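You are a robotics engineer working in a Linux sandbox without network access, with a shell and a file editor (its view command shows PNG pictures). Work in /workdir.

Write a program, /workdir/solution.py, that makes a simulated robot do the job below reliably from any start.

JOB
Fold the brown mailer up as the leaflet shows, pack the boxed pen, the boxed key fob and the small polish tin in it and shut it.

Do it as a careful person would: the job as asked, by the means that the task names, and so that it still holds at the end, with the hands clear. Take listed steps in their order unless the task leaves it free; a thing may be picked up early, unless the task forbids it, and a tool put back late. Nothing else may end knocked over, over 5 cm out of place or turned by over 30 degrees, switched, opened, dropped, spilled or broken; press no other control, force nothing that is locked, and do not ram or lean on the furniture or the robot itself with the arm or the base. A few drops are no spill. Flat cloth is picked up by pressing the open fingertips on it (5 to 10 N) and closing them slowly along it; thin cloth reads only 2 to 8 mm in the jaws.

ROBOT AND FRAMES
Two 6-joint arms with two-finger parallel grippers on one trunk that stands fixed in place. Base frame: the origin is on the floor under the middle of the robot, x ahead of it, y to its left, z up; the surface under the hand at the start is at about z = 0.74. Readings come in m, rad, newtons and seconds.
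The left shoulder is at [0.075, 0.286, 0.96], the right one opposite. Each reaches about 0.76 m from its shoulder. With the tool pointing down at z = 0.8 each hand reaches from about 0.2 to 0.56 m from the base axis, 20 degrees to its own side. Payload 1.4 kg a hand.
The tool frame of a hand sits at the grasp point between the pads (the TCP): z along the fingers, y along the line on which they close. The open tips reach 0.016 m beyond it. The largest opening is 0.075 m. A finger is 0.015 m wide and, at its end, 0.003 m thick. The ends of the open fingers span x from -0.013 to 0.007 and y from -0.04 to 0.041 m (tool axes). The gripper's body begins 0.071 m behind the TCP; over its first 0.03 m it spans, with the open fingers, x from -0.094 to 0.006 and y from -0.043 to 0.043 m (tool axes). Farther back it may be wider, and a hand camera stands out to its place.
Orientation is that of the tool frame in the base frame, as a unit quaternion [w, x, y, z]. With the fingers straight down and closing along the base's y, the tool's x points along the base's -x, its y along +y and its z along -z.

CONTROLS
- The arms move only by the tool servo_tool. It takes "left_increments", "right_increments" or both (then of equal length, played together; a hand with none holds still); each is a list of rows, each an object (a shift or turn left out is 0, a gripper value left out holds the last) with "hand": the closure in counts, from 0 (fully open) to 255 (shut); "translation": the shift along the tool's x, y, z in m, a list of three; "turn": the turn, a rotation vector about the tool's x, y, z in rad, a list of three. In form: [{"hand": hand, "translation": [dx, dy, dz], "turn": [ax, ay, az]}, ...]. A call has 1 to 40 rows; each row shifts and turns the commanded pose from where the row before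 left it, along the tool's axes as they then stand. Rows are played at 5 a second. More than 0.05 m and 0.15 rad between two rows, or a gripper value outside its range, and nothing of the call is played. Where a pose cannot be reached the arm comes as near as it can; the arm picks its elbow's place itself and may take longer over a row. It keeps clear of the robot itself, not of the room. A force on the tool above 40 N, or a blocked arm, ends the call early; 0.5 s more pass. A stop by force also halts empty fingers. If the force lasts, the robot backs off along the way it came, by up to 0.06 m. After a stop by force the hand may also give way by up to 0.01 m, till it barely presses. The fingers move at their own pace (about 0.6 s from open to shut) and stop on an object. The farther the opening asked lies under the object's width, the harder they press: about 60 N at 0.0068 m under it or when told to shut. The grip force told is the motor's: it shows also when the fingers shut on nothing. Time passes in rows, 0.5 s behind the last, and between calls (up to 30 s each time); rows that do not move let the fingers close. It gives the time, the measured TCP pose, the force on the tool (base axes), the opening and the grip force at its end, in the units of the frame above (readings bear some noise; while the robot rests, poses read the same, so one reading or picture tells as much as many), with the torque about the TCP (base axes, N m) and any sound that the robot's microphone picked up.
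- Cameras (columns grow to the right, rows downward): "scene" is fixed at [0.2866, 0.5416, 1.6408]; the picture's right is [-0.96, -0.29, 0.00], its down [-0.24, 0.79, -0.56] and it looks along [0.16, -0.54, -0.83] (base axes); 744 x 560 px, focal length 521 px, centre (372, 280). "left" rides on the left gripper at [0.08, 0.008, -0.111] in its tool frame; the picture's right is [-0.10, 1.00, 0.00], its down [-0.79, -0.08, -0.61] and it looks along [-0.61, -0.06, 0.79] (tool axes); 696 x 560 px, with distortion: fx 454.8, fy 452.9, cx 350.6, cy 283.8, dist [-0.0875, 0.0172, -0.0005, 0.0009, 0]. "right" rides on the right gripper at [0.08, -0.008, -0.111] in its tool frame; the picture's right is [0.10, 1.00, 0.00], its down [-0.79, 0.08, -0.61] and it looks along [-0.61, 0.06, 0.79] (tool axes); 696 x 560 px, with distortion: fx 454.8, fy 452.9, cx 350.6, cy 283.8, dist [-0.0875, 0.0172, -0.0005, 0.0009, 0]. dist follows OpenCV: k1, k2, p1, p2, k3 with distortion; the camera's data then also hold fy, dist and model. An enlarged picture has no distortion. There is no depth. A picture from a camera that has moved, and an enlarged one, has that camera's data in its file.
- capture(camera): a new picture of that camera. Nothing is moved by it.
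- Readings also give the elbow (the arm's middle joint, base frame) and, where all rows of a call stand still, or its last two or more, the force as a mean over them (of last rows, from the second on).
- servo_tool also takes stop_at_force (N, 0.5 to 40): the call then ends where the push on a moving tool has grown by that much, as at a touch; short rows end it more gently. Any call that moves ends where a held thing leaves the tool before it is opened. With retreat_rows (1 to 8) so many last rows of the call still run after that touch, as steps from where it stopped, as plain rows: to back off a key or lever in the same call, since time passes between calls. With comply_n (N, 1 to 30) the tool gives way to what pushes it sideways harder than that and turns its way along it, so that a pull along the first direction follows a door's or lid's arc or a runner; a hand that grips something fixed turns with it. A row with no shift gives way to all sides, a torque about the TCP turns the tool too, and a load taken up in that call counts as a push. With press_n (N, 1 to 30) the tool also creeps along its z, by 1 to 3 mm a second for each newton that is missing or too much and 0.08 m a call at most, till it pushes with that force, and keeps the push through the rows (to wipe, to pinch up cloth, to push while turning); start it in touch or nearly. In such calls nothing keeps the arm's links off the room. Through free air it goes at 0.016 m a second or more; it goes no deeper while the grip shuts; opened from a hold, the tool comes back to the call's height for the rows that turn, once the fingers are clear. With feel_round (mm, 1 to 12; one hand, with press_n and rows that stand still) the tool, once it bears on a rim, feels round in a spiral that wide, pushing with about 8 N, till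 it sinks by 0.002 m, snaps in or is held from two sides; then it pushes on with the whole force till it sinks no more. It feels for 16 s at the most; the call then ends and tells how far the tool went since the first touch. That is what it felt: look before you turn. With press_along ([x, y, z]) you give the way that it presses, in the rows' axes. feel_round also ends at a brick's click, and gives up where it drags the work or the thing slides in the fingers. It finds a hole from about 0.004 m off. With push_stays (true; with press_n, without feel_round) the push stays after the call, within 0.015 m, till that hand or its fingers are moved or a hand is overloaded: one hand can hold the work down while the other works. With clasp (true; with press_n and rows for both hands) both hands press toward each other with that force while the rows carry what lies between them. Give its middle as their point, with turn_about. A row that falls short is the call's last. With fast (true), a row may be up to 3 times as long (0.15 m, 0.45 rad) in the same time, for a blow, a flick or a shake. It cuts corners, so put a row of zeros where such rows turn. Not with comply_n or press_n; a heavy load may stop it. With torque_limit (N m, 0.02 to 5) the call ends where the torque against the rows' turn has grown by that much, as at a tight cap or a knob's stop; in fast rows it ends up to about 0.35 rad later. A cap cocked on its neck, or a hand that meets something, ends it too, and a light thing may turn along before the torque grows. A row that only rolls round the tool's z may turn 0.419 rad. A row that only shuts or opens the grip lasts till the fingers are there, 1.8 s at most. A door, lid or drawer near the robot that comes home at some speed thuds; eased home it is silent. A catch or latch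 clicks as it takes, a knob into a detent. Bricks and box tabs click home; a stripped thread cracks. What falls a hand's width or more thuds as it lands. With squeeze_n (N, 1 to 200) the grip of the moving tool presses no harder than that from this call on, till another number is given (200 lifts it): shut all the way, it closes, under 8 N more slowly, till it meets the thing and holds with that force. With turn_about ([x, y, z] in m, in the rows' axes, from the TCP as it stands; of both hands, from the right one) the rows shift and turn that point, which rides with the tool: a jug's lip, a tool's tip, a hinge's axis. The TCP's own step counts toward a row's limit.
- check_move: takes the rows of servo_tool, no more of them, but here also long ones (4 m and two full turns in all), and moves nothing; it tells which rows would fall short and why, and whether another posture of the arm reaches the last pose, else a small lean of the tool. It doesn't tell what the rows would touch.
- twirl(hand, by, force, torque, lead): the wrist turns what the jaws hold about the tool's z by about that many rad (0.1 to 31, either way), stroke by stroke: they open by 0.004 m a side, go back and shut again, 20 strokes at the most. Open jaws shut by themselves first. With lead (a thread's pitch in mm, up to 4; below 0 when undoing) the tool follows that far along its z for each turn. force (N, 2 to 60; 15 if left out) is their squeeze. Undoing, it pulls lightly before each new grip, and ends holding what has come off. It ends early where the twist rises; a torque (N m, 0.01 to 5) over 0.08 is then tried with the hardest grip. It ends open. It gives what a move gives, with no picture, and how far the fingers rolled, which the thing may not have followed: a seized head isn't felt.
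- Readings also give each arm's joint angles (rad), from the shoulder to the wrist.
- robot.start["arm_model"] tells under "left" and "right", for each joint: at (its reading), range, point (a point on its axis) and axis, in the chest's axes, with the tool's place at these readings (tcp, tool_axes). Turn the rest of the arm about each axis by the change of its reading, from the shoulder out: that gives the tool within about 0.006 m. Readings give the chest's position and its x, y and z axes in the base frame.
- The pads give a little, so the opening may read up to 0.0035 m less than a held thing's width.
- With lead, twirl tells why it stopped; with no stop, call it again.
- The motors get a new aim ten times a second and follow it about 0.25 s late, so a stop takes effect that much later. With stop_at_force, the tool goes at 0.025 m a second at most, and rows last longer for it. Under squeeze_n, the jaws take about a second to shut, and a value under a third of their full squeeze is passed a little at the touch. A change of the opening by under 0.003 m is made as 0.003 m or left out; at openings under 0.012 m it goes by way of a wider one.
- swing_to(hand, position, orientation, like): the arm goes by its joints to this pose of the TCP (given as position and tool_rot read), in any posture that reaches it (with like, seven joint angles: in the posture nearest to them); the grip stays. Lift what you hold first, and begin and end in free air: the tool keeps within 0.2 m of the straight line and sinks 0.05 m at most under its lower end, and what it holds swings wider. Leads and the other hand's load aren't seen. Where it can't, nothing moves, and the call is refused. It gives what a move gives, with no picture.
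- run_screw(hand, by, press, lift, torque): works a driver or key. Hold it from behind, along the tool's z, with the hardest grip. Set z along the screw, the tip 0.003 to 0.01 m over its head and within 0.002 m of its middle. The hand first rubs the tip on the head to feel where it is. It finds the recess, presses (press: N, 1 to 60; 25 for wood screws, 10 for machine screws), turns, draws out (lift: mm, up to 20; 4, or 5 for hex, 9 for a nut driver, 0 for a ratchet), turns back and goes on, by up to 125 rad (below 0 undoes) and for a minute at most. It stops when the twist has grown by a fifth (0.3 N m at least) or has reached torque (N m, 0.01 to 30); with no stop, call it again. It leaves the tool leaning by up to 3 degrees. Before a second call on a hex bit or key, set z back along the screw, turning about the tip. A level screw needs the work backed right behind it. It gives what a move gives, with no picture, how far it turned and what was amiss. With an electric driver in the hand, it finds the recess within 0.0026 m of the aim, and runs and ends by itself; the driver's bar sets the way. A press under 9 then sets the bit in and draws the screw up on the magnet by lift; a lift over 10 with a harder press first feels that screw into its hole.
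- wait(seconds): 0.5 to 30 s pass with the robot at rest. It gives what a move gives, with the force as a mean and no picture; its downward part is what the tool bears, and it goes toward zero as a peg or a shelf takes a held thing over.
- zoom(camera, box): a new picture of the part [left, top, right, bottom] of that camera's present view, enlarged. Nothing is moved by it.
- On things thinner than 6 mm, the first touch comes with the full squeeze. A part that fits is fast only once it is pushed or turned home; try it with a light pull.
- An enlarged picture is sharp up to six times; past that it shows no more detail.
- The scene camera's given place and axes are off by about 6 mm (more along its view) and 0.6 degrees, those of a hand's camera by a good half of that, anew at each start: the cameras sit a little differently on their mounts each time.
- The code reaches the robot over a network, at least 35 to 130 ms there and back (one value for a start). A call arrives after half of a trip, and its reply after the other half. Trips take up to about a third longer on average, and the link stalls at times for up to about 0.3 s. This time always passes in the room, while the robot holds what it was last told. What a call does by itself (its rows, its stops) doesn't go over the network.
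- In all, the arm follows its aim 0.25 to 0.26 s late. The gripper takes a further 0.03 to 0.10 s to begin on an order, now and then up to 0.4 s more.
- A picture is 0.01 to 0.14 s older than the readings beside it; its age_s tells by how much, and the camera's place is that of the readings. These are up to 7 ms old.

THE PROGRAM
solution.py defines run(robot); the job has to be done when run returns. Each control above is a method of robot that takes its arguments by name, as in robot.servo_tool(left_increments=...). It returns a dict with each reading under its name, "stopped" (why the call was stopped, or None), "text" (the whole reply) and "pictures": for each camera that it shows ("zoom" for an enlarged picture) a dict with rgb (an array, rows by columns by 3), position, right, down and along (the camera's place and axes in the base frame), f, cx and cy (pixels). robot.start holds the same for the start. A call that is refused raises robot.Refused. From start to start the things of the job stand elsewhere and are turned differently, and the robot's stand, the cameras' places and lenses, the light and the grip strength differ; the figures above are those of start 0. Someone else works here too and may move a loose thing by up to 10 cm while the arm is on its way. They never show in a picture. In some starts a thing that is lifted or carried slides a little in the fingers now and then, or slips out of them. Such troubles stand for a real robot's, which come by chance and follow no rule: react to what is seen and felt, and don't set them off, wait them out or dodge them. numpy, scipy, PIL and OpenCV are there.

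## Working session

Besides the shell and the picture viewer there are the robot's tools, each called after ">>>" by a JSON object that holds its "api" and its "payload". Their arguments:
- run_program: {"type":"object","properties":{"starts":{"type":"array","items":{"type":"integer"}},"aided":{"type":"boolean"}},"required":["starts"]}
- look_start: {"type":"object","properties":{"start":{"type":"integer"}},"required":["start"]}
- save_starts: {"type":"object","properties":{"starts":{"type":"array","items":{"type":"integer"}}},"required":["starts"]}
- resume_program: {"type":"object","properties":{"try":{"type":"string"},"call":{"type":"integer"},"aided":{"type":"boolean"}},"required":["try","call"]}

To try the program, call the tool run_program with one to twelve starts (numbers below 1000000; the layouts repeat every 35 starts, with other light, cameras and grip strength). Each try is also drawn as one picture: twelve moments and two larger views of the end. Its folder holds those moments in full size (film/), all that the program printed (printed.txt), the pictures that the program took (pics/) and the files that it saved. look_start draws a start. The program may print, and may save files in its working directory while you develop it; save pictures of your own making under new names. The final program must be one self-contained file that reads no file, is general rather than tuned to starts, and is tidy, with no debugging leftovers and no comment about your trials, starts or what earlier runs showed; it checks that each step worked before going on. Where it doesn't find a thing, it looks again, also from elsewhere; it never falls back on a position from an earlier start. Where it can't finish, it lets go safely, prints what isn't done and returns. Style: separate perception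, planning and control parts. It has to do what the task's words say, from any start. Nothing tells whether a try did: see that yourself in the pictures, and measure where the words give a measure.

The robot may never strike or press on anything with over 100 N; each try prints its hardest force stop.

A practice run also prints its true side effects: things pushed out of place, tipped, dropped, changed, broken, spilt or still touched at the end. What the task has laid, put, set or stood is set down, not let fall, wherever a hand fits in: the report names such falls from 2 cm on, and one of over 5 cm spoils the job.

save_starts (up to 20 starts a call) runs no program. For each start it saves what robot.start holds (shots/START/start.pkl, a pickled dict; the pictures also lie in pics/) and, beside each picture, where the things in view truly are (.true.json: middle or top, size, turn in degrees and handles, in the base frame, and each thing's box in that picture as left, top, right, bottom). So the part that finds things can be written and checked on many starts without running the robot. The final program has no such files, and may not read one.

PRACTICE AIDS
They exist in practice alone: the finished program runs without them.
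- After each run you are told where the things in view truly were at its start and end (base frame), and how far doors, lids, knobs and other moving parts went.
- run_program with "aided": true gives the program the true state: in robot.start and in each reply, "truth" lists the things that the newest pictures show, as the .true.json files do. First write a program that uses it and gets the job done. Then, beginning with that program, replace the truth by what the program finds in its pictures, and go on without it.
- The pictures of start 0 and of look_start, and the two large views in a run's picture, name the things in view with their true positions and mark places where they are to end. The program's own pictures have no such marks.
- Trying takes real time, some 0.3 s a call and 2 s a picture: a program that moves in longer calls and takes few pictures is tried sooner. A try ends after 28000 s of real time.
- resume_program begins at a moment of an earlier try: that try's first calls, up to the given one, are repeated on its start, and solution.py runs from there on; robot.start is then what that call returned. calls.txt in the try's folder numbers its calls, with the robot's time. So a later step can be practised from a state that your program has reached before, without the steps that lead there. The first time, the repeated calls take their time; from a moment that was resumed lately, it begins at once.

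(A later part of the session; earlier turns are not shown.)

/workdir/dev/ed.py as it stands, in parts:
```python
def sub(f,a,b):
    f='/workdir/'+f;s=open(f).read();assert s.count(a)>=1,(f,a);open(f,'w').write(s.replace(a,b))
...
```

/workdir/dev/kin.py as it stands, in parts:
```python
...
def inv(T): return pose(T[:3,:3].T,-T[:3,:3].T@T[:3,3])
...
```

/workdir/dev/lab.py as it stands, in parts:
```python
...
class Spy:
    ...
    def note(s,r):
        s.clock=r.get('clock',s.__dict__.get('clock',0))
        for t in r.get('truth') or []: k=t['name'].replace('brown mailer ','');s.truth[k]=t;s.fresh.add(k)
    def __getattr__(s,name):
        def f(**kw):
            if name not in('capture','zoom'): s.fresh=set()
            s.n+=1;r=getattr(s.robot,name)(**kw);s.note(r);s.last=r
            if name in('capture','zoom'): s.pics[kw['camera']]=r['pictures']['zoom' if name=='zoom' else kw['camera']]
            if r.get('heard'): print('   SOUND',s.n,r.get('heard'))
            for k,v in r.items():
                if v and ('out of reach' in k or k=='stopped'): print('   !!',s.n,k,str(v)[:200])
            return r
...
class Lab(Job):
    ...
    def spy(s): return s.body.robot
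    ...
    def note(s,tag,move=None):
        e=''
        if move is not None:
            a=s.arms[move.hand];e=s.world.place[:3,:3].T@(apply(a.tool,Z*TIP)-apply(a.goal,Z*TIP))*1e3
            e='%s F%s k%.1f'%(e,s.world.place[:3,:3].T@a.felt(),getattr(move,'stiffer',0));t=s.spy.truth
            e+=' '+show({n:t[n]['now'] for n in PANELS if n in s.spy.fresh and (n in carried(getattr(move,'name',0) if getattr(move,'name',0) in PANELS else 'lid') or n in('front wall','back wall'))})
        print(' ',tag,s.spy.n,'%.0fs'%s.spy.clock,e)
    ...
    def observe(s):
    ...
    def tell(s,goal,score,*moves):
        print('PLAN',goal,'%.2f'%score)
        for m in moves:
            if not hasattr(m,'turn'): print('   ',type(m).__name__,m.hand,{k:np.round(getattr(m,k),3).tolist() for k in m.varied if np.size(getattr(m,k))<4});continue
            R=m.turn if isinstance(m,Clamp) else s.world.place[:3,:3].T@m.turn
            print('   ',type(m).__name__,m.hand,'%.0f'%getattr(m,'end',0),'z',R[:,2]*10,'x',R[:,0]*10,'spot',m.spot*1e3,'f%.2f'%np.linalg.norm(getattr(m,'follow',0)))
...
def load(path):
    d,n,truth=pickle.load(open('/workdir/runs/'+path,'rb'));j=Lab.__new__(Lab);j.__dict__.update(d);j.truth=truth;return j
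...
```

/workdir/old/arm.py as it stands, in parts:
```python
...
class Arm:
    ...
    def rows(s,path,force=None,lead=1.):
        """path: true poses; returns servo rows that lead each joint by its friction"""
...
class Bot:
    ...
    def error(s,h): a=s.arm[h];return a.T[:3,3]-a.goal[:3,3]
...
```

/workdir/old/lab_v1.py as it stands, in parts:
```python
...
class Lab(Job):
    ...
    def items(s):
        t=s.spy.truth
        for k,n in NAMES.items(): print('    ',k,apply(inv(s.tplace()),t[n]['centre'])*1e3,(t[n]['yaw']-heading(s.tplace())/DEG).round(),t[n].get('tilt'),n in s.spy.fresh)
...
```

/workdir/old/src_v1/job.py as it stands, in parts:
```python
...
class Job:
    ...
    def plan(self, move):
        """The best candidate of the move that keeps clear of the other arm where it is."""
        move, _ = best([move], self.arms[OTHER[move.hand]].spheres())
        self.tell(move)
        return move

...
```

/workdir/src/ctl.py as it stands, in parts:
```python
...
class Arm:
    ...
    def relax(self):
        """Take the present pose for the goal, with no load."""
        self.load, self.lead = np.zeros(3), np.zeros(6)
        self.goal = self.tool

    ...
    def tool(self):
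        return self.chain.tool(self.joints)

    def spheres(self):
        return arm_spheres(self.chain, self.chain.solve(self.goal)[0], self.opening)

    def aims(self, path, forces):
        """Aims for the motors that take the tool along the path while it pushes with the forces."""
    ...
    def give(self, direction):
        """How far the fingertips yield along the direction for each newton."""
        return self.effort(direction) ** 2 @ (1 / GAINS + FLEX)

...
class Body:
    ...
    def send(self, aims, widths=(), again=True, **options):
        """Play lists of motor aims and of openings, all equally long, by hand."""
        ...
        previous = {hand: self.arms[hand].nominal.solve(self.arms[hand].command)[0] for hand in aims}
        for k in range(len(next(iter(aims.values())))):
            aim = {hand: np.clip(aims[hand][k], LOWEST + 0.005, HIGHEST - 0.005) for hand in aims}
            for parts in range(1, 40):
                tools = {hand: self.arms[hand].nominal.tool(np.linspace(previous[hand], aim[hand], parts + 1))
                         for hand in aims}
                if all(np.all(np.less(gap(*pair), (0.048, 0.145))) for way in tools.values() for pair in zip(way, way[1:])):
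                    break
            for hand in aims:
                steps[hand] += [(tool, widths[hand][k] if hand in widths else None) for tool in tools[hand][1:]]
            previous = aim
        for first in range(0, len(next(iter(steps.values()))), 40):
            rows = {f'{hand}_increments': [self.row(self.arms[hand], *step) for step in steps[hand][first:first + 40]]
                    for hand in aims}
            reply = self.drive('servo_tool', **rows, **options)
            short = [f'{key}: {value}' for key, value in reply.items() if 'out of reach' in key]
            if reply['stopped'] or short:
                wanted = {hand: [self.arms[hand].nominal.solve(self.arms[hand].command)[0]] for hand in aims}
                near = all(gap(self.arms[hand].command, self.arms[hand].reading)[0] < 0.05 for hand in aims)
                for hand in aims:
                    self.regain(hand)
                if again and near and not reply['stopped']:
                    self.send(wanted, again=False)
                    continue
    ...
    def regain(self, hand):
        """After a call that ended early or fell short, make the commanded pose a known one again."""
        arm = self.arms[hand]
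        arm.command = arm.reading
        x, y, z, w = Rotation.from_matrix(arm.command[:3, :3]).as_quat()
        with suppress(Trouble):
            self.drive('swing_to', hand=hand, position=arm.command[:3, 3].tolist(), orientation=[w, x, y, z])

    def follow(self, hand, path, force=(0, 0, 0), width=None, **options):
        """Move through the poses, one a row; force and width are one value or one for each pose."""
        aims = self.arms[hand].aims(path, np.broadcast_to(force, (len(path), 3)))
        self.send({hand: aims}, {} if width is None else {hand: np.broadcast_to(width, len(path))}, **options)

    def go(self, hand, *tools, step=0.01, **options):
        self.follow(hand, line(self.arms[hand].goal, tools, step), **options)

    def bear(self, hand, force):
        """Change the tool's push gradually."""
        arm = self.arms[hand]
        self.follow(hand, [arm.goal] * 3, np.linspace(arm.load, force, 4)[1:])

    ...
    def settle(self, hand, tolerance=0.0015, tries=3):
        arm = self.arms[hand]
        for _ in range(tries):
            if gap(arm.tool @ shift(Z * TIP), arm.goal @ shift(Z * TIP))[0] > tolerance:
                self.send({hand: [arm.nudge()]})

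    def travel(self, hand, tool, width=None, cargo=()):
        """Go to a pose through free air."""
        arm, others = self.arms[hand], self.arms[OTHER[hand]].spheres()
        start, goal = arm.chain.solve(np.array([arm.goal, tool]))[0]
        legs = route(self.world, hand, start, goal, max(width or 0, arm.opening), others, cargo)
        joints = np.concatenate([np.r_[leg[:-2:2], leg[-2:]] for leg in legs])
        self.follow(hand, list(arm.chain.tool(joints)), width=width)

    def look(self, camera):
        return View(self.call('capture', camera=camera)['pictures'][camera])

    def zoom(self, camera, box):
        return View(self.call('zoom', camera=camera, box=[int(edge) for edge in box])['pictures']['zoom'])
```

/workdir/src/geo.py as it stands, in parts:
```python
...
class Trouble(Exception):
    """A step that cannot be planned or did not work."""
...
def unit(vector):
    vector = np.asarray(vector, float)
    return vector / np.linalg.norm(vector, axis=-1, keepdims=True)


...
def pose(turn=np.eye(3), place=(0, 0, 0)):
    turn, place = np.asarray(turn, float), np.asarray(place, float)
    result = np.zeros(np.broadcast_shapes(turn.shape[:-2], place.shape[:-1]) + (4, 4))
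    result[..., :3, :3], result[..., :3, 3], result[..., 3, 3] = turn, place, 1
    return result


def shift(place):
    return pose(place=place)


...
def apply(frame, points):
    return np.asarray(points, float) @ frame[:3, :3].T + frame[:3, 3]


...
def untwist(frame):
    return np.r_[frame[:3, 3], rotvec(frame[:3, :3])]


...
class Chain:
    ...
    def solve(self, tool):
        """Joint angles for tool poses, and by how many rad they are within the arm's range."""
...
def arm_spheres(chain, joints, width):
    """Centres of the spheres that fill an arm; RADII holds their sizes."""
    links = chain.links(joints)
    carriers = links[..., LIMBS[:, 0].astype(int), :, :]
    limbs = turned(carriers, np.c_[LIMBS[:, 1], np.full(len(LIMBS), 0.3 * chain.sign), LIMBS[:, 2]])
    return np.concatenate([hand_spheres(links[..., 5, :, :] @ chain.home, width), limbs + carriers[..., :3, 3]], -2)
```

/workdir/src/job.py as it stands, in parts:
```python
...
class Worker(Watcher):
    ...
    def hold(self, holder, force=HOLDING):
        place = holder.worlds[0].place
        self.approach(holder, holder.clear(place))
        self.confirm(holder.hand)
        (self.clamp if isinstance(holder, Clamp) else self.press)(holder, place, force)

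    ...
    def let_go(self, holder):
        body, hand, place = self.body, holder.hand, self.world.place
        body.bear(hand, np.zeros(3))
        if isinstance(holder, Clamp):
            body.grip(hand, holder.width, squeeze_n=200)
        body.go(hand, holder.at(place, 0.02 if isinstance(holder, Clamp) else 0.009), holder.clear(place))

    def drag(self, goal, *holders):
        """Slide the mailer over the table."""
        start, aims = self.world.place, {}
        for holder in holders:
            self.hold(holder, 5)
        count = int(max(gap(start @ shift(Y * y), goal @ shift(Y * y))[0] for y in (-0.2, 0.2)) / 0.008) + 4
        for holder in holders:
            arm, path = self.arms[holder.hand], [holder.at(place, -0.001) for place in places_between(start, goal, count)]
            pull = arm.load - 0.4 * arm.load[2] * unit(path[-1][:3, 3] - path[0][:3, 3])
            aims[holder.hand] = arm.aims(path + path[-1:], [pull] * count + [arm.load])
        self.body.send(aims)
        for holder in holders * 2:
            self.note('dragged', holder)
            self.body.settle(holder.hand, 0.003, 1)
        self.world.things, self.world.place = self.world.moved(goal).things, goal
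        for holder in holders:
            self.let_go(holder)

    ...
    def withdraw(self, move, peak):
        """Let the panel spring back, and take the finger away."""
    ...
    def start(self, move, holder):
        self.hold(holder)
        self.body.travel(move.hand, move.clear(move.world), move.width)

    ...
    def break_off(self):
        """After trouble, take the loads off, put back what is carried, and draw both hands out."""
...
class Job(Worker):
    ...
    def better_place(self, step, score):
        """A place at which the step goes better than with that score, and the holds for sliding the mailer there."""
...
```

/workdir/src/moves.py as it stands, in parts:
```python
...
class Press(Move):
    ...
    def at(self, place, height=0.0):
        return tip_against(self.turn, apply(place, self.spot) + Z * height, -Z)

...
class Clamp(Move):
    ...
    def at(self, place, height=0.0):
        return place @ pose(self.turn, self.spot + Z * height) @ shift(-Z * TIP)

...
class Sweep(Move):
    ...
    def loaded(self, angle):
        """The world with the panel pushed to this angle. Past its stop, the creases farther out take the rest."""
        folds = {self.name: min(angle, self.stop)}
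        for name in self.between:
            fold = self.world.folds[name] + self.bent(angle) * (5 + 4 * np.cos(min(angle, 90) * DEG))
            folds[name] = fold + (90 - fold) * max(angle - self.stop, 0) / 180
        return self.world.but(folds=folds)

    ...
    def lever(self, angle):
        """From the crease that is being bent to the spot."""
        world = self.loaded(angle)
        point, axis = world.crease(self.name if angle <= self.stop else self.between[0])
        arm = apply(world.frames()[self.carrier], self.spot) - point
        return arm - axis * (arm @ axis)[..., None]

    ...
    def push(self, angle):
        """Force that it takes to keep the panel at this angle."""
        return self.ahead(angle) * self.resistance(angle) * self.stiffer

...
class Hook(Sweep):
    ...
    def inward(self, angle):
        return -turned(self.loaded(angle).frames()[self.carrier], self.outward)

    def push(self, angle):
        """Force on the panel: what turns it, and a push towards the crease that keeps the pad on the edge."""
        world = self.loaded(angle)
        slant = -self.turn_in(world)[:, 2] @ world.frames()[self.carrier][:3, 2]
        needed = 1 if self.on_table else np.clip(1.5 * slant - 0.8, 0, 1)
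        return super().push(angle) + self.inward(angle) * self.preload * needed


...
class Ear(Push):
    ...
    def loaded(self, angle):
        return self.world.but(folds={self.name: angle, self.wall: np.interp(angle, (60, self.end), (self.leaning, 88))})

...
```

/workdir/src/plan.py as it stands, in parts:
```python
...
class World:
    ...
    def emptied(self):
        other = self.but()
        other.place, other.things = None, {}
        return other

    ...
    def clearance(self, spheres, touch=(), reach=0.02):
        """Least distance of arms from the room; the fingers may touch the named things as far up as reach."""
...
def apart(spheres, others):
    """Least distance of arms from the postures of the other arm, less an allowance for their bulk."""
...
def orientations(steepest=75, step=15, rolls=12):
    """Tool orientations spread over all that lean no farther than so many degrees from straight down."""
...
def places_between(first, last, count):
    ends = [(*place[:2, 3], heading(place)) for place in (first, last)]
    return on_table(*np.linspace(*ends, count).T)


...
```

View /tmp/a.png

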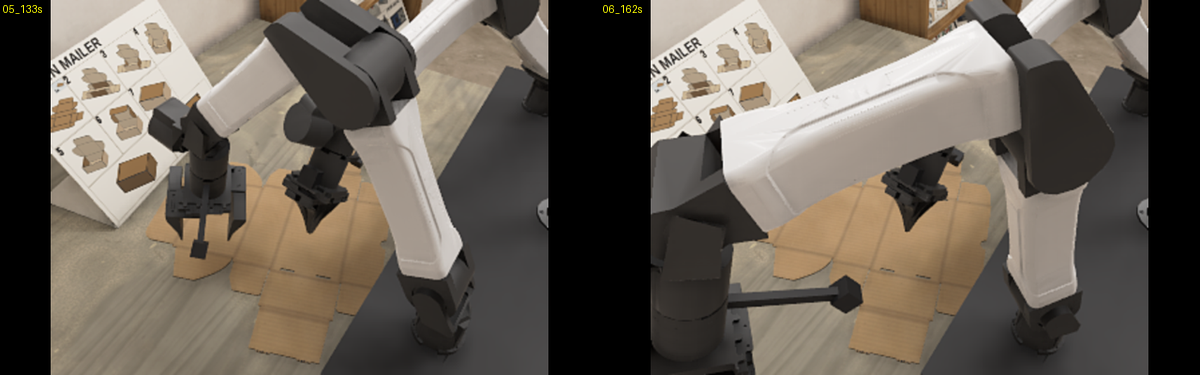

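```bash
cd /workdir; cat dev/ed.py snap.sh; python3 - <<'E'
import sys;sys.path.insert(0,'dev')
from ed import *
sub('src/ctl.py',"""                for hand in aims:
                    self.regain(hand)
                if again and near and not reply['stopped']:
                    self.send(wanted, again=False)
                    continue
                for hand in aims:
                    self.arms[hand].relax()
""","""                affected = HANDS if reply['stopped'] else aims
                for hand in affected:
                    self.regain(hand)
                if again and near and not reply['stopped']:
                    self.send(wanted, again=False)
                    continue
                for hand in affected:
                    self.arms[hand].relax()
""")
sub('src/ctl.py',"""        self.follow(hand, list(arm.chain.tool(joints)), width=width)
""","""        self.follow(hand, list(arm.chain.tool(joints)), width=width)
        if gap(arm.tool, tool)[0] > 0.04:
            self.regain(hand)
            arm.relax()
            raise Trouble(f'the {hand} hand did not arrive')
""")
sub('src/job.py',"""        start, aims = self.world.place, {}
        for holder in holders:
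            self.hold(holder, 5)
        count = int(max(gap(start @ shift(Y * y), goal @ shift(Y * y))[0] for y in (-0.2, 0.2)) / 0.008) + 4
        for holder in holders:
            arm, path = self.arms[holder.hand], [holder.at(place, -0.001) for place in places_between(start, goal, count)]
            pull = arm.load - 0.4 * arm.load[2] * unit(path[-1][:3, 3] - path[0][:3, 3])
            aims[holder.hand] = arm.aims(path + path[-1:], [pull] * count + [arm.load])
        self.body.send(aims)
        for holder in holders * 2:
            self.note('dragged', holder)
            self.body.settle(holder.hand, 0.003, 1)
""","""        start, paths, pulls = self.world.place, {}, {}
        count = int(max(gap(start @ shift(Y * y), goal @ shift(Y * y))[0] for y in (-0.2, 0.2)) / 0.008) + 4
        for holder in holders:
            self.hold(holder, 5)
            arm, path = self.arms[holder.hand], [holder.at(place, -0.001) for place in places_between(start, goal, count)]
            paths[arm], pulls[arm] = path, arm.load - 0.4 * arm.load[2] * unit(path[-1][:3, 3] - path[0][:3, 3])
        for _ in range(5):
            self.body.send({arm.hand: arm.aims(path, [pulls[arm]] * len(path)) for arm, path in paths.items()})
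            lags = {arm: -arm.error() * (X + Y) for arm in paths}
            for holder in holders:
                self.note('dragged', holder)
            if np.linalg.norm(list(lags.values()), axis=1).max() < 0.003:
                break
            for arm, lag in lags.items():
                paths[arm] = [arm.goal] * 2
                pulls[arm] = pulls[arm] + unit(lag) * min(0.9 * np.linalg.norm(lag) / arm.give(unit(lag)), 2)
""")
sub('src/ctl.py',"""    def spheres(self):
""","""    def error(self):
        \"\"\"How far the fingertips are from their goal.\"\"\"
        return apply(self.tool, Z * TIP) - apply(self.goal, Z * TIP)

    def spheres(self):
""")
sub('src/ctl.py',"if gap(arm.tool @ shift(Z * TIP), arm.goal @ shift(Z * TIP))[0] > tolerance:","if np.linalg.norm(arm.error()) > tolerance:")
sub('dev/lab.py',"""            if r.get('heard')""","""            big={h:int(np.linalg.norm(r[h+'_force'])) for h in HANDS if h+'_force' in r and np.linalg.norm(r[h+'_force'])>30}
            if big: print('   FORCE',s.n,big)
            if r.get('heard')""")
E
cat > dev/exp1.py <<'E'
from lab import *
def keepout(j,n=130):
    rng=np.random.default_rng(int(j.world.place[0,3]*1e5));T=orientations(65,12);out=[];w=j.world
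    while len(out)<n:
        c=np.array([rng.uniform(.28,.48),rng.uniform(0,.25),rng.uniform(.78,.9)]);tools={};sp={}
        for h in HANDS:
            a=j.arms[h];t=pose(T[rng.integers(len(T),size=60)],c+Y*SIGN[h]*.05+rng.normal(0,[.06,.05,.03],(60,3)));q,m=a.nominal.solve(t)
            s=arm_spheres(a.nominal,q,OPEN);ok=(m>.15)&(w.emptied().clearance(s)>.01);tools[h]=t[ok];sp[h]=s[ok]
        if not len(sp['left']) or not len(sp['right']): continue
        d=apart(sp['left'],sp['right'][0]);k=np.argmin(np.abs(d-rng.uniform(0,.07)))
        if not -.005<d[k]<.08: continue
        goal={'left':tools['left'][k],'right':tools['right'][0]};rows={}
        for h in HANDS:
            a=j.arms[h];q0=a.nominal.solve(a.command)[0];q1=a.nominal.solve(goal[h])[0];way=a.nominal.tool(np.linspace(q0,q1,5))
            rows[h+'_increments']=[dict(translation=u[:3].tolist(),turn=u[3:].tolist()) for u in (untwist(inv(x)@y) for x,y in zip(way,way[1:]))]
        try: r=j.spy.robot.check_move(**rows)
        except j.spy.Refused as e: print('refused',e);continue
        j.spy.n+=1;out.append((goal,float(d[k]),r['text']))
    pickle.dump(out,open('keep.pkl','wb'))
def seat(j,m,seatf):
    b,h=j.body,m.hand;near,there=m.at(m.world,.015),m.at(m.world)
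    b.go(h,shift(Z*.005)@near);b.settle(h);b.go(h,shift(-Z*.002)@near,step=.003);b.bear(h,-2*Z)
    b.go(h,shift(-Z*.002)@there,step=.003,force=-2*Z)
    if seatf: b.bear(h,m.inward(m.start)*seatf-Z*1.5)
    b.bear(h,m.push(m.start)-Z)
def trial(j,m,seatf,pre,step,top=7):
    b,h,a=j.body,m.hand,j.arms[m.hand];m.preload=pre;seat(j,m,seatf);e0=a.error()@m.inward(m.start)*1e3;z0=a.error()[2]*1e3
    n=int(np.ceil(np.linalg.norm(m.lever(m.start))*top*DEG/step));ang=m.start+np.linspace(0,top,n+1)[1:]
    b.follow(h,[m.at(m.loaded(x)) for x in ang],[m.push(x) for x in ang]);e=a.error();ok=e@m.inward(ang[-1])<.010
    print('TRIAL %s seat%d pre%.1f step%.0f in %.1f z %.1f after %.1f z %.1f %s'%(m.name,seatf,pre,step*1e3,e0,z0,e@m.inward(ang[-1])*1e3,e[2]*1e3,'OK' if ok else 'slip'))
    if ok: b.follow(h,[m.at(m.loaded(x)) for x in (ang[-1]*.6,ang[-1]*.3,ang[-1]*.1)],m.push(m.start));b.bear(h,np.zeros(3));b.go(h,shift(Z*.005)@m.at(m.world,.015))
    else: b.go(h,shift(Z*.02)@a.goal);b.go(h,shift(Z*.025)@m.at(m.world,.015))
def scoops(j):
    steps={s.goal:s for s in j.steps()}
    for g in ('lift the back wall','fold up the right wall','fold up the left wall'):
        st=steps[g];j.goal=g;sc,*mv=st.plan(j.world.but())
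        if sc<.3:
            d=j.better_place(st,sc)
            if not d: print('no place',g);continue
            j.drag(*d);j.observe();sc,*mv=st.plan(j.world.but())
            if not mv: continue
        j.tell(g,sc,*mv);m,ho=mv
        try:
            j.start(m,ho)
            for v in ((0,3.5,.008),(7,3.5,.008),(0,3.5,.003),(0,6,.008),(0,6,.003),(8,6,.003),(0,9,.003)): trial(j,m,*v)
            m.preload=6;m.end=42;seat(j,m,0);ang=np.r_[np.linspace(0,6,6)[1:],np.linspace(6,42,15)[1:]]
            j.body.follow(m.hand,[m.at(m.loaded(x)) for x in ang],[m.push(x) for x in ang]);j.note('full',m)
            j.withdraw(m,42);j.let_go(ho)
        except Trouble as e: print('TROUBLE',e);j.break_off()
        j.observe()
E
./snap.sh "    from exp1 import keepout,scoops
    j=Lab(robot);j.body.robot=Spy(robot);j.begin()
    for h in HANDS: j.park(h)
    keepout(j,60);scoops(j)"; cat solution.py
```

```text
def sub(f,a,b):
    f='/workdir/'+f;s=open(f).read();assert s.count(a)>=1,(f,a);open(f,'w').write(s.replace(a,b))
def between(f,a,b,new):
    f='/workdir/'+f;s=open(f).read();i=s.index(a);k=s.index(b,i) if b else len(s);open(f,'w').write(s[:i]+new+s[k:])
#!/bin/bash
# usage: snap.sh 'body of run'
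d=/workdir/snap/$(date +%d%H%M%S); mkdir -p $d; cp -r /workdir/src /workdir/dev $d/
printf "import sys; sys.path.insert(0,'$d/dev')\nfrom lab import *\n@quiet\ndef run(robot):\n%s\n" "$1" > /workdir/solution.py; python3 -c "import sys;sys.path.insert(0,'/workdir');import solution" && echo ok $d
ok /workdir/snap/31203311
import sys; sys.path.insert(0,'/workdir/snap/31203311/dev')
from lab import *
@quiet
def run(robot):
    from exp1 import keepout,scoops
    j=Lab(robot);j.body.robot=Spy(robot);j.begin()
    for h in HANDS: j.park(h)
    keepout(j,60);scoops(j)
```

>>> {"api": "run_program", "payload": {"starts": [5,15,2,11,19], "aided": true}}

```text
start 5: the program ran to its end; ended at 554 s after 428 calls; force stops 0; side effects: none; picture: runs/088_start5/film.png
truly, at the start (base frame, m): brown mailer middle [0.372, 0.098, 0.741], turned -78.0 degrees; boxed pen middle [0.541, -0.26, 0.766], turned -114.0 degrees; brown mailer inside top [0.376, 0.099, 0.743], turned -78.0 degrees; boxed key fob middle [0.529, -0.336, 0.766], turned -114.0 degrees; small polish tin middle [0.413, -0.277, 0.766], turned -114.0 degrees; brown mailer front wall middle [0.278, 0.078, 0.741], turned to 0.0 degrees (shut 90.0, open 0.0); brown mailer right front ear middle [0.306, -0.047, 0.741], turned to -0.0 degrees (shut 90.0, open 0.0); brown mailer left front ear middle [0.251, 0.202, 0.741], turned to -0.0 degrees (shut 90.0, open 0.0); brown mailer right outer wall middle [0.402, -0.037, 0.741], turned to 0.0 degrees (shut 90.0, open 0.0); brown mailer right wall top middle [0.41, -0.075, 0.741], turned to 0.0 degrees (shut 90.0, open 0.0); brown mailer left outer wall middle [0.342, 0.234, 0.741], turned to 0.0 degrees (shut 90.0, open 0.0); brown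 mailer back wall middle [0.467, 0.119, 0.741], turned to -0.0 degrees (shut 90.0, open 0.0); brown mailer right inner wall middle [0.418, -0.113, 0.741], turned to 0.0 degrees (shut 90.0, open 0.0); brown mailer left wall top middle [0.334, 0.272, 0.741], turned to 0.0 degrees (shut 90.0, open 0.0); brown mailer right back ear middle [0.493, -0.006, 0.741], turned to 0.0 degrees (shut 90.0, open 0.0); brown mailer left back ear middle [0.438, 0.243, 0.741], turned to 0.0 degrees (shut 90.0, open 0.0)
truly, at the end (base frame, m): brown mailer middle [0.37, 0.096, 0.741], turned -78.0 degrees; boxed pen middle [0.541, -0.26, 0.766], turned -114.0 degrees; brown mailer inside top [0.374, 0.097, 0.743], turned -78.0 degrees; boxed key fob middle [0.529, -0.336, 0.766], turned -114.0 degrees; small polish tin middle [0.413, -0.277, 0.766], turned -114.0 degrees; brown mailer front wall middle [0.275, 0.075, 0.742], turned to 0.0 degrees (shut 90.0, open 0.0); brown mailer right front ear middle [0.304, -0.049, 0.742], turned to 0.0 degrees (shut 90.0, open 0.0); brown mailer right inner wall middle [0.416, -0.11, 0.76], turned to 22.9 degrees (shut 90.0, open 0.0); brown mailer right outer wall middle [0.4, -0.039, 0.742], turned to 0.0 degrees (shut 90.0, open 0.0); brown mailer right wall top middle [0.408, -0.077, 0.742], turned to 7.3 degrees (shut 90.0, open 0.0); order board middle [0.498, -0.282, 0.749], turned -114.0 degrees; brown mailer right back ear middle [0.491, -0.008, 0.742], turned to 0.0 degrees (shut 90.0, open 0.0); brown mailer left front ear middle [0.249, 0.2, 0.742], turned to -0.0 degrees (shut 90.0, open 0.0); brown mailer back wall middle [0.465, 0.117, 0.742], turned to 0.0 degrees (shut 90.0, open 0.0); brown mailer left outer wall middle [0.34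, 0.232, 0.742], turned to 0.0 degrees (shut 90.0, open 0.0); brown mailer right lid wing middle [0.584, 0.022, 0.742], turned to 0.0 degrees (shut 90.0, open 0.0)
truly, parts that move: brown mailer front wall turns from 90 (shut) to 0 (open) degrees: 0 at the start, 0 to 0 on the way, 0 at the end; brown mailer right front ear turns from 90 (shut) to 0 (open) degrees: -0 at the start, -0 to -0 on the way, 0 at the end; brown mailer left front ear turns from 90 (shut) to 0 (open) degrees: -0 at the start, -0 to -0 on the way, -0 at the end; brown mailer right outer wall turns from 90 (shut) to 0 (open) degrees: 0 at the start, 0 to 6 on the way, 0 at the end; brown mailer right wall top turns from 90 (shut) to 0 (open) degrees: 0 at the start, 0 to 12.2 on the way, 7.3 at the end; brown mailer left outer wall turns from 90 (shut) to 0 (open) degrees: 0 at the start, 0 to 7.6 on the way, 0 at the end; brown mailer back wall turns from 90 (shut) to 0 (open) degrees: -0 at the start, -0 to -0 on the way, 0 at the end; brown mailer right inner wall turns from 90 (shut) to 0 (open) degrees: 0 at the start, 0 to 22.9 on the way, 22.9 at the end

start 15: the program ran to its end; ended at 432 s after 344 calls; force stops 0; side effects: none; picture: runs/088_start15/film.png
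truly, at the start (base frame, m): brown mailer middle [0.412, 0.171, 0.741], turned -110.0 degrees; boxed pen middle [0.597, -0.351, 0.766], turned 124.0 degrees; brown mailer inside top [0.416, 0.17, 0.743], turned -110.0 degrees; boxed key fob middle [0.539, -0.301, 0.766], turned 124.0 degrees; small polish tin middle [0.65, -0.234, 0.766], turned 124.0 degrees; brown mailer right front ear middle [0.279, 0.084, 0.741], turned to -0.0 degrees (shut 90.0, open 0.0); brown mailer right outer wall middle [0.365, 0.041, 0.741], turned to 0.0 degrees (shut 90.0, open 0.0); brown mailer right wall top middle [0.352, 0.004, 0.741], turned to 0.0 degrees (shut 90.0, open 0.0); brown mailer right inner wall middle [0.339, -0.032, 0.741], turned to 0.0 degrees (shut 90.0, open 0.0); brown mailer front wall middle [0.322, 0.204, 0.741], turned to 0.0 degrees (shut 90.0, open 0.0); brown mailer right back ear middle [0.459, 0.019, 0.741], turned to 0.0 degrees (shut 90.0, open 0.0); brown mailer back wall middle [0.504, 0.138, 0.741], turned to -0.0 degrees (shut 90.0, open 0.0); brown mailer left front ear middle [0.366, 0.324, 0.741], turned to -0.0 degrees (shut 90.0, open 0.0); brown mailer right lid wing middle [0.553, -0.006, 0.741], turned to 0.0 degrees (shut 90.0, open 0.0); brown mailer left outer wall middle [0.46, 0.302, 0.741], turned to 0.0 degrees (shut 90.0, open 0.0); brown mailer lid middle [0.593, 0.105, 0.741], turned to 0.0 degrees (shut 90.0, open 0.0)
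truly, at the end (base frame, m): brown mailer middle [0.393, 0.204, 0.741], turned -80.0 degrees; boxed pen middle [0.597, -0.351, 0.766], turned 124.0 degrees; brown mailer inside top [0.397, 0.205, 0.743], turned -80.0 degrees; boxed key fob middle [0.539, -0.301, 0.766], turned 124.0 degrees; brown mailer right inner wall middle [0.43, -0.009, 0.745], turned to -1.6 degrees (shut 90.0, open 0.0); brown mailer right wall top middle [0.423, 0.029, 0.742], turned to 6.4 degrees (shut 90.0, open 0.0); brown mailer right outer wall middle [0.417, 0.067, 0.742], turned to 0.0 degrees (shut 90.0, open 0.0); brown mailer right back ear middle [0.509, 0.094, 0.742], turned to 0.0 degrees (shut 90.0, open 0.0); brown mailer right lid wing middle [0.603, 0.119, 0.742], turned to 0.0 degrees (shut 90.0, open 0.0); brown mailer right front ear middle [0.321, 0.062, 0.742], turned to 0.0 degrees (shut 90.0, open 0.0); brown mailer front wall middle [0.298, 0.188, 0.742], turned to 0.0 degrees (shut 90.0, open 0.0); brown mailer back wall middle [0.489, 0.22, 0.742], turned to 0.0 degrees (shut 90.0, open 0.0); brown mailer left front ear middle [0.278, 0.314, 0.742], turned to 0.0 degrees (shut 90.0, open 0.0); order board middle [0.601, -0.303, 0.749], turned 124.0 degrees; brown mailer left outer wall middle [0.37, 0.341, 0.742], turned to 0.0 degrees (shut 90.0, open 0.0); brown mailer left back ear middle [0.466, 0.346, 0.742], turned to 0.0 degrees (shut 90.0, open 0.0)
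truly, parts that move: brown mailer right front ear turns from 90 (shut) to 0 (open) degrees: -0 at the start, -0 to -0 on the way, 0 at the end; brown mailer right outer wall turns from 90 (shut) to 0 (open) degrees: 0 at the start, 0 to 5.2 on the way, 0 at the end; brown mailer right wall top turns from 90 (shut) to 0 (open) degrees: 0 at the start, 0 to 11.3 on the way, 6.4 at the end; brown mailer right inner wall turns from 90 (shut) to 0 (open) degrees: 0 at the start, -1.7 to 11.6 on the way, -1.6 at the end; brown mailer front wall turns from 90 (shut) to 0 (open) degrees: 0 at the start, 0 to 0 on the way, 0 at the end; brown mailer right back ear turns from 90 (shut) to 0 (open) degrees: 0 at the start, 0 to 0 on the way, 0 at the end; brown mailer back wall turns from 90 (shut) to 0 (open) degrees: -0 at the start, -0 to -0 on the way, 0 at the end; brown mailer left front ear turns from 90 (shut) to 0 (open) degrees: -0 at the start, -0 to -0 on the way, 0 at the end

start 2: the program ran to its end; ended at 545 s after 428 calls; force stops 0; side effects: none; picture: runs/088_start2/film.png
truly, at the start (base frame, m): brown mailer middle [0.329, 0.157, 0.741], turned -71.0 degrees; boxed pen middle [0.465, -0.301, 0.766], turned 163.0 degrees; brown mailer inside top [0.333, 0.158, 0.743], turned -71.0 degrees; boxed key fob middle [0.389, -0.298, 0.766], turned 163.0 degrees; small polish tin middle [0.435, -0.176, 0.766], turned 163.0 degrees; brown mailer front wall middle [0.238, 0.126, 0.741], turned to 0.0 degrees (shut 90.0, open 0.0); brown mailer right outer wall middle [0.374, 0.025, 0.741], turned to 0.0 degrees (shut 90.0, open 0.0); brown mailer right front ear middle [0.28, 0.005, 0.741], turned to -0.0 degrees (shut 90.0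, open 0.0); brown mailer right wall top middle [0.387, -0.011, 0.741], turned to 0.0 degrees (shut 90.0, open 0.0); brown mailer back wall middle [0.421, 0.188, 0.741], turned to -0.0 degrees (shut 90.0, open 0.0); brown mailer right back ear middle [0.461, 0.067, 0.741], turned to 0.0 degrees (shut 90.0, open 0.0); brown mailer right inner wall middle [0.399, -0.048, 0.741], turned to 0.0 degrees (shut 90.0, open 0.0); brown mailer left front ear middle [0.198, 0.247, 0.741], turned to -0.0 degrees (shut 90.0, open 0.0); brown mailer left outer wall middle [0.284, 0.288, 0.741], turned to 0.0 degrees (shut 90.0, open 0.0); brown mailer left back ear middle [0.379, 0.309, 0.741], turned to 0.0 degrees (shut 90.0, open 0.0); brown mailer lid middle [0.512, 0.219, 0.741], turned to -0.0 degrees (shut 90.0, open 0.0)
truly, at the end (base frame, m): brown mailer middle [0.332, 0.155, 0.749], turned -71.0 degrees; boxed pen middle [0.465, -0.301, 0.766], turned 163.0 degrees; brown mailer inside top [0.336, 0.156, 0.75], turned -71.0 degrees; brown mailer right inner wall middle [0.402, -0.048, 0.757], turned to 12.2 degrees (shut 90.0, open 0.0); brown mailer right wall top middle [0.389, -0.013, 0.749], turned to 1.1 degrees (shut 90.0, open 0.0); brown mailer right outer wall middle [0.376, 0.023, 0.749], turned to 0.0 degrees (shut 90.0, open 0.0); brown mailer front wall middle [0.241, 0.124, 0.76], turned to 0.0 degrees (shut 90.0, open 0.0); brown mailer right front ear middle [0.283, 0.004, 0.76], turned to 0.0 degrees (shut 90.0, open 0.0); brown mailer right back ear middle [0.463, 0.065, 0.742], turned to -0.0 degrees (shut 90.0, open 0.0); brown mailer back wall middle [0.423, 0.186, 0.742], turned to 7.9 degrees (shut 90.0, open 0.0); order board middle [0.439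, -0.262, 0.749], turned 163.0 degrees; brown mailer left front ear middle [0.201, 0.245, 0.76], turned to 0.0 degrees (shut 90.0, open 0.0); brown mailer left outer wall middle [0.287, 0.287, 0.749], turned to -0.0 degrees (shut 90.0, open 0.0); brown mailer lid middle [0.513, 0.217, 0.742], turned to -1.7 degrees (shut 90.0, open 0.0); brown mailer right lid wing middle [0.552, 0.104, 0.742], turned to 0.1 degrees (shut 90.0, open 0.0); brown mailer left back ear middle [0.381, 0.306, 0.742], turned to -0.0 degrees (shut 90.0, open 0.0)
truly, parts that move: brown mailer front wall turns from 90 (shut) to 0 (open) degrees: 0 at the start, 0 to 0.1 on the way, 0 at the end; brown mailer right outer wall turns from 90 (shut) to 0 (open) degrees: 0 at the start, 0 to 4.6 on the way, 0 at the end; brown mailer right front ear turns from 90 (shut) to 0 (open) degrees: -0 at the start, -0 to -0 on the way, 0 at the end; brown mailer right wall top turns from 90 (shut) to 0 (open) degrees: 0 at the start, 0 to 11.9 on the way, 1.1 at the end; brown mailer back wall turns from 90 (shut) to 0 (open) degrees: -0 at the start, -0 to 35.9 on the way, 7.9 at the end; brown mailer right back ear turns from 90 (shut) to 0 (open) degrees: 0 at the start, 0 to 0 on the way, -0 at the end; brown mailer right inner wall turns from 90 (shut) to 0 (open) degrees: 0 at the start, 0 to 12.2 on the way, 12.2 at the end; brown mailer left front ear turns from 90 (shut) to 0 (open) degrees: -0 at the start, -0 to -0 on the way, 0 at the end

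start 11: the program ran to its end; ended at 579 s after 452 calls; force stops 0; side effects: none; picture: runs/088_start11/film.png
truly, at the start (base frame, m): brown mailer middle [0.365, 0.245, 0.741], turned -98.0 degrees; boxed pen middle [0.378, -0.173, 0.766], turned 64.0 degrees; brown mailer inside top [0.369, 0.245, 0.743], turned -98.0 degrees; boxed key fob middle [0.393, -0.098, 0.766], turned 64.0 degrees; small polish tin middle [0.506, -0.161, 0.766], turned 64.0 degrees; brown mailer back wall middle [0.461, 0.231, 0.741], turned to -0.0 degrees (shut 90.0, open 0.0); brown mailer right outer wall middle [0.345, 0.108, 0.741], turned to 0.0 degrees (shut 90.0, open 0.0); brown mailer front wall middle [0.269, 0.259, 0.741], turned to 0.0 degrees (shut 90.0, open 0.0); brown mailer right back ear middle [0.441, 0.105, 0.741], turned to 0.0 degrees (shut 90.0, open 0.0); brown mailer right wall top middle [0.339, 0.069, 0.741], turned to 0.0 degrees (shut 90.0, open 0.0); brown mailer right front ear middle [0.252, 0.133, 0.741], turned to -0.0 degrees (shut 90.0, open 0.0); order board middle [0.421, -0.153, 0.749], turned 64.0 degrees; brown mailer left outer wall middle [0.385, 0.383, 0.741], turned to 0.0 degrees (shut 90.0, open 0.0); brown mailer right inner wall middle [0.334, 0.032, 0.741], turned to 0.0 degrees (shut 90.0, open 0.0); brown mailer lid middle [0.555, 0.217, 0.741], turned to -0.0 degrees (shut 90.0, open 0.0); brown mailer left back ear middle [0.478, 0.358, 0.741], turned to 0.0 degrees (shut 90.0, open 0.0)
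truly, at the end (base frame, m): brown mailer middle [0.356, 0.219, 0.741], turned -72.0 degrees; boxed pen middle [0.378, -0.173, 0.766], turned 64.0 degrees; brown mailer inside top [0.36, 0.22, 0.743], turned -72.0 degrees; boxed key fob middle [0.393, -0.098, 0.766], turned 64.0 degrees; brown mailer right inner wall middle [0.424, 0.014, 0.742], turned to -0.3 degrees (shut 90.0, open 0.0); brown mailer right wall top middle [0.412, 0.05, 0.742], turned to 0.1 degrees (shut 90.0, open 0.0); order board middle [0.421, -0.153, 0.749], turned 64.0 degrees; brown mailer right outer wall middle [0.4, 0.087, 0.742], turned to 0.4 degrees (shut 90.0, open 0.0); brown mailer right back ear middle [0.487, 0.128, 0.742], turned to 0.0 degrees (shut 90.0, open 0.0); brown mailer right front ear middle [0.305, 0.067, 0.742], turned to 0.0 degrees (shut 90.0, open 0.0); brown mailer front wall middle [0.264, 0.188, 0.742], turned to 0.1 degrees (shut 90.0, open 0.0); brown mailer right lid wing middle [0.576, 0.167, 0.742], turned to 0.3 degrees (shut 90.0, open 0.0); brown mailer left front ear middle [0.225, 0.31, 0.742], turned to 0.0 degrees (shut 90.0, open 0.0); brown mailer back wall middle [0.448, 0.249, 0.742], turned to 0.0 degrees (shut 90.0, open 0.0); brown mailer left outer wall middle [0.312, 0.351, 0.741], turned to -0.0 degrees (shut 90.0, open 0.0); brown mailer left wall top middle [0.3, 0.387, 0.743], turned to 22.6 degrees (shut 90.0, open 0.0)
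truly, parts that move: brown mailer back wall turns from 90 (shut) to 0 (open) degrees: -0 at the start, -0 to 6.7 on the way, 0 at the end; brown mailer right outer wall turns from 90 (shut) to 0 (open) degrees: 0 at the start, 0 to 5.4 on the way, 0.4 at the end; brown mailer front wall turns from 90 (shut) to 0 (open) degrees: 0 at the start, 0 to 0.1 on the way, 0.1 at the end; brown mailer right back ear turns from 90 (shut) to 0 (open) degrees: 0 at the start, 0 to 0 on the way, 0 at the end; brown mailer right wall top turns from 90 (shut) to 0 (open) degrees: 0 at the start, 0 to 11.2 on the way, 0.1 at the end; brown mailer right front ear turns from 90 (shut) to 0 (open) degrees: -0 at the start, -0 to -0 on the way, 0 at the end; brown mailer left outer wall turns from 90 (shut) to 0 (open) degrees: 0 at the start, 0 to 10 on the way, -0 at the end; brown mailer right inner wall turns from 90 (shut) to 0 (open) degrees: 0 at the start, -0.4 to 11.5 on the way, -0.3 at the end

start 19: the program ran to its end; ended at 567 s after 447 calls; force stops 0; side effects: none; picture: runs/088_start19/film.png
truly, at the start (base frame, m): brown mailer middle [0.419, 0.197, 0.741], turned -115.0 degrees; boxed pen middle [0.641, -0.198, 0.766], turned -169.0 degrees; brown mailer inside top [0.423, 0.195, 0.743], turned -115.0 degrees; boxed key fob middle [0.573, -0.233, 0.766], turned -169.0 degrees; small polish tin middle [0.554, -0.104, 0.766], turned -169.0 degrees; brown mailer right front ear middle [0.278, 0.122, 0.741], turned to -0.0 degrees (shut 90.0, open 0.0); brown mailer front wall middle [0.331, 0.238, 0.741], turned to 0.0 degrees (shut 90.0, open 0.0); brown mailer right outer wall middle [0.36, 0.071, 0.741], turned to 0.0 degrees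 (shut 90.0, open 0.0); brown mailer right wall top middle [0.343, 0.036, 0.741], turned to 0.0 degrees (shut 90.0, open 0.0); brown mailer right inner wall middle [0.327, 0.001, 0.741], turned to 0.0 degrees (shut 90.0, open 0.0); brown mailer right back ear middle [0.451, 0.04, 0.741], turned to 0.0 degrees (shut 90.0, open 0.0); brown mailer back wall middle [0.507, 0.155, 0.741], turned to -0.0 degrees (shut 90.0, open 0.0); brown mailer left front ear middle [0.387, 0.353, 0.741], turned to -0.0 degrees (shut 90.0, open 0.0); brown mailer left outer wall middle [0.478, 0.322, 0.741], turned to 0.0 degrees (shut 90.0, open 0.0); brown mailer left wall top middle [0.495, 0.358, 0.741], turned to 0.0 degrees (shut 90.0, open 0.0); brown mailer left back ear middle [0.56, 0.271, 0.741], turned to 0.0 degrees (shut 90.0, open 0.0)
truly, at the end (base frame, m): brown mailer middle [0.378, 0.186, 0.741], turned -76.0 degrees; boxed pen middle [0.641, -0.198, 0.766], turned -169.0 degrees; brown mailer inside top [0.382, 0.187, 0.743], turned -76.0 degrees; boxed key fob middle [0.573, -0.233, 0.766], turned -169.0 degrees; small polish tin middle [0.554, -0.104, 0.766], turned -169.0 degrees; brown mailer right inner wall middle [0.428, -0.018, 0.762], turned to 28.7 degrees (shut 90.0, open 0.0); brown mailer right wall top middle [0.42, 0.014, 0.742], turned to 5.9 degrees (shut 90.0, open 0.0); brown mailer left inner wall middle [0.328, 0.391, 0.761], turned to 29.6 degrees (shut 90.0, open 0.0); order board middle [0.599, -0.176, 0.749], turned -169.0 degrees; brown mailer left wall top middle [0.336, 0.359, 0.742], turned to 3.5 degrees (shut 90.0, open 0.0); brown mailer right outer wall middle [0.411, 0.051, 0.742], turned to 0.0 degrees (shut 90.0, open 0.0);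 brown mailer left outer wall middle [0.345, 0.321, 0.741], turned to -0.0 degrees (shut 90.0, open 0.0); brown mailer right back ear middle [0.501, 0.085, 0.742], turned to 0.0 degrees (shut 90.0, open 0.0); brown mailer left front ear middle [0.255, 0.288, 0.742], turned to 0.0 degrees (shut 90.0, open 0.0); brown mailer left back ear middle [0.441, 0.333, 0.742], turned to 0.0 degrees (shut 90.0, open 0.0); brown mailer right front ear middle [0.315, 0.04, 0.742], turned to 0.0 degrees (shut 90.0, open 0.0)
truly, parts that move: brown mailer right front ear turns from 90 (shut) to 0 (open) degrees: -0 at the start, -0 to -0 on the way, 0 at the end; brown mailer front wall turns from 90 (shut) to 0 (open) degrees: 0 at the start, 0 to 0.2 on the way, 0.1 at the end; brown mailer right outer wall turns from 90 (shut) to 0 (open) degrees: 0 at the start, 0 to 14 on the way, 0 at the end; brown mailer right wall top turns from 90 (shut) to 0 (open) degrees: 0 at the start, 0 to 20.1 on the way, 5.9 at the end; brown mailer right inner wall turns from 90 (shut) to 0 (open) degrees: 0 at the start, 0 to 62.2 on the way, 28.7 at the end; brown mailer right back ear turns from 90 (shut) to 0 (open) degrees: 0 at the start, 0 to 0 on the way, 0 at the end; brown mailer back wall turns from 90 (shut) to 0 (open) degrees: -0 at the start, -0 to 6.1 on the way, 0 at the end; brown mailer left front ear turns from 90 (shut) to 0 (open) degrees: -0 at the start, -0 to -0 on the way, 0 at the end
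```

```bash
cd /workdir; for s in 5 15 2 11 19; do echo "== $s"; grep "TRIAL\|full\|TROUBLE\|FORCE\|no place" runs/088_start$s/log.txt | sed 's/TRIAL //;s/ wall//;s/outer//' | cut -c1-90 | awk '/seat/{printf "%s|", $(NF-8)"/"$(NF-6)"/"$(NF-4)"/"$(NF-3)"/"$(NF-1)" "$NF; next}{print}' ; done; grep "dragged\|^LOOK" runs/088_start19/log.txt | cut -c1-70 | head -24
```

```text
== 5
in/z/after/31.7/-8.8 slip|in/z/after/32.4/-9.4 slip|in/z/after/28.6/-9.7 slip|in/z/after/51.1/-16.0 slip|in/z/after/48.5/-16.7 slip|in/z/after/48.9/-16.1 slip|in/z/after/65.2/-15.7 slip|  full 194 241s [-34.1   6.6 -36.1] F[-1.6 -2.6 -0.1] k1.0 
in/z/after/-1.1/3.0 OK|in/z/after/-0.8/2.8 OK|in/z/after/-1.5/3.0 OK|in/z/after/0.4/3.2 OK|in/z/after/0.2/2.4 OK|in/z/after/-0.2/2.7 OK|in/z/after/1.3/2.8 OK|TROUBLE right hand out of reach, approached as far as the arm can: row 1 (row 1: the arm w
in/z/after/-1.0/-4.6 OK|in/z/after/-1.1/-3.6 OK|in/z/after/-1.5/-2.5 OK|in/z/after/-0.4/-3.4 OK|in/z/after/-0.0/-3.2 OK|in/z/after/-0.0/-2.0 OK|in/z/after/0.7/-0.9 OK|  full 417 535s [  1.4 -18.2 -18.4] F[ 0.6 -1.8  1.1] k1.0 LOW8 LWT58 LIW22
== 15
in/z/after/-1.3/2.4 OK|in/z/after/-1.3/1.7 OK|in/z/after/-1.5/1.8 OK|in/z/after/0.4/2.1 OK|in/z/after/0.2/0.5 OK|in/z/after/0.7/0.9 OK|in/z/after/5.1/2.6 OK|  full 227 276s [  2.7  30.2 -15.7] F[-1.7 -0.6  4.9] k1.0 RWT6 RIW-2
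in/z/after/-1.1/-1.1 OK|in/z/after/-0.6/-1.2 OK|in/z/after/-0.6/-1.2 OK|in/z/after/1.4/-0.5 OK|in/z/after/0.6/-1.2 OK|in/z/after/0.7/-1.8 OK|in/z/after/1.5/-0.3 OK|  full 335 417s [  5.8 -17.  -15.3] F[-0.1 -0.5 -1.4] k1.0 LOW11 LWT22 LIW52
== 2
in/z/after/0.4/-1.3 OK|in/z/after/0.6/-1.4 OK|in/z/after/0.3/-3.8 OK|in/z/after/-0.2/-1.8 OK|in/z/after/-0.0/-4.0 OK|in/z/after/0.1/-4.0 OK|in/z/after/-0.4/-4.5 OK|  full 199 237s [ 1.3 -0.9 -2.6] F[-8.2 -1.3  1.8] k1.0 BW36 L14 LLWg12
in/z/after/-1.7/1.4 OK|in/z/after/-1.7/2.5 OK|in/z/after/-2.1/1.6 OK|in/z/after/-0.4/1.9 OK|in/z/after/-1.2/0.6 OK|in/z/after/-1.1/0.1 OK|in/z/after/-0.5/-0.1 OK|  full 305 377s [  4.8  33.  -23.7] F[-0.3 -0.5  0.4] k1.0 BW7 RIW12
in/z/after/-0.7/-3.2 OK|in/z/after/-0.9/-2.9 OK|in/z/after/-0.8/-2.5 OK|in/z/after/-0.2/-2.8 OK|in/z/after/-0.1/-3.6 OK|in/z/after/-0.0/-2.7 OK|in/z/after/2.3/-3.2 OK|  full 418 527s [ 14.4 -25.9 -20.8] F[-0.  -0.3  1.3] k1.0 BW8 LWT5 LIW-2
== 11
in/z/after/33.7/-11.9 slip|in/z/after/-0.8/-1.7 OK|in/z/after/34.0/-13.1 slip|in/z/after/56.6/-20.2 slip|in/z/after/56.1/-16.2 slip|in/z/after/56.1/-15.6 slip|in/z/after/74.0/-18.0 slip|  full 225 280s [-56.2  -7.6 -43.4] F[ 1.  -0.  -0.2] k1.0 
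in/z/after/-1.2/-0.2 OK|in/z/after/-0.9/1.9 OK|in/z/after/-1.0/0.9 OK|in/z/after/0.4/2.1 OK|in/z/after/0.8/1.1 OK|in/z/after/0.9/0.3 OK|in/z/after/3.1/0.9 OK|  full 333 418s [  2.9  34.8 -18.9] F[-2.1 -1.1  6.5] k1.0 
in/z/after/-0.9/-3.0 OK|in/z/after/-0.4/-2.8 OK|in/z/after/-0.5/-3.0 OK|in/z/after/1.2/-2.6 OK|in/z/after/0.3/-2.6 OK|in/z/after/0.5/-3.0 OK|in/z/after/1.3/-3.0 OK|  full 442 561s [  0.9 -16.8 -16. ] F[ 0.1 -1.5  0.8] k1.0 LOW10 LWT54 LIW22
== 19
in/z/after/34.4/-11.3 slip|in/z/after/35.8/-12.3 slip|in/z/after/33.4/-11.4 slip|in/z/after/-2.2/-2.0 OK|in/z/after/-2.2/-3.9 OK|in/z/after/-2.1/-4.7 OK|in/z/after/-3.4/-3.7 OK|  full 229 277s [-51.4 -10.2 -44.4] F[-1.   2.3  2.6] k1.0 
in/z/after/-1.0/0.5 OK|in/z/after/-0.7/-2.9 OK|in/z/after/-1.1/-1.5 OK|in/z/after/0.3/1.0 OK|in/z/after/-0.4/0.9 OK|in/z/after/-0.0/-0.2 OK|in/z/after/1.0/0.9 OK|  full 332 411s [  1.   26.4 -15. ] F[ 0.2  0.4 -1.7] k1.0 ROW14 RWT20 RIW62
in/z/after/-0.4/-3.8 OK|in/z/after/-0.2/-4.1 OK|in/z/after/-0.4/-4.2 OK|in/z/after/1.7/-3.0 OK|in/z/after/1.2/-4.2 OK|in/z/after/1.4/-4.3 OK|in/z/after/2.0/-3.6 OK|  full 436 548s [  4.8 -22.3 -17.9] F[ 0.2  0.3 -1.4] k1.0 LOW11 LWT18 LIW65
LOOK 39 89s (0.419 0.194 -24.9) d0  hid: BW TF LBE LLWg RFE ROW | real
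  dragged 115 131s [-2.4 -4.7  0.9] F[ 2.4  1.4 -6.5] k0.0 
  dragged 115 131s [10.9  4.8  0.5] F[-2.2 -2.3 -7.5] k0.0 
  dragged 116 132s [-2.1 -4.3  0.9] F[ 2.8  2.3 -7.2] k0.0 
  dragged 116 132s [9.6 3.8 0.5] F[-3.5 -2.6 -7.5] k0.0 
  dragged 117 132s [-0.8 -3.1  1. ] F[ 2.4  1.5 -6.5] k0.0 
  dragged 117 132s [4.  0.1 0.2] F[-3.4 -1.3 -6.4] k0.0 
  dragged 118 134s [ 0.5 -1.2  1.1] F[ 2.4  1.6 -6.5] k0.0 
  dragged 118 134s [-5.4 -6.8  0.7] F[-2.4 -1.6 -6.5] k0.0 
  dragged 119 134s [1.  0.1 1. ] F[ 2.2  1.6 -6.3] k0.0 
  dragged 119 134s [-12.2 -11.4   0.6] F[-1.4 -0.7 -6.6] k0.0 
LOOK 131 149s (0.377 0.184 14.0) d12  hid: FW BW L TF LLWg RLWg | real
LOOK 239 295s (0.378 0.184 13.8) d1  hid: FW L TF LFE RFE RLWg | real 
LOOK 343 428s (0.378 0.184 14.0) d0 RWT6 RIW29 hid: FW BW L TF LLWg RL
LOOK 447 567s (0.378 0.183 13.9) d1 LWT4 LIW30 RWT6 RIW29 hid: FW BW L
```

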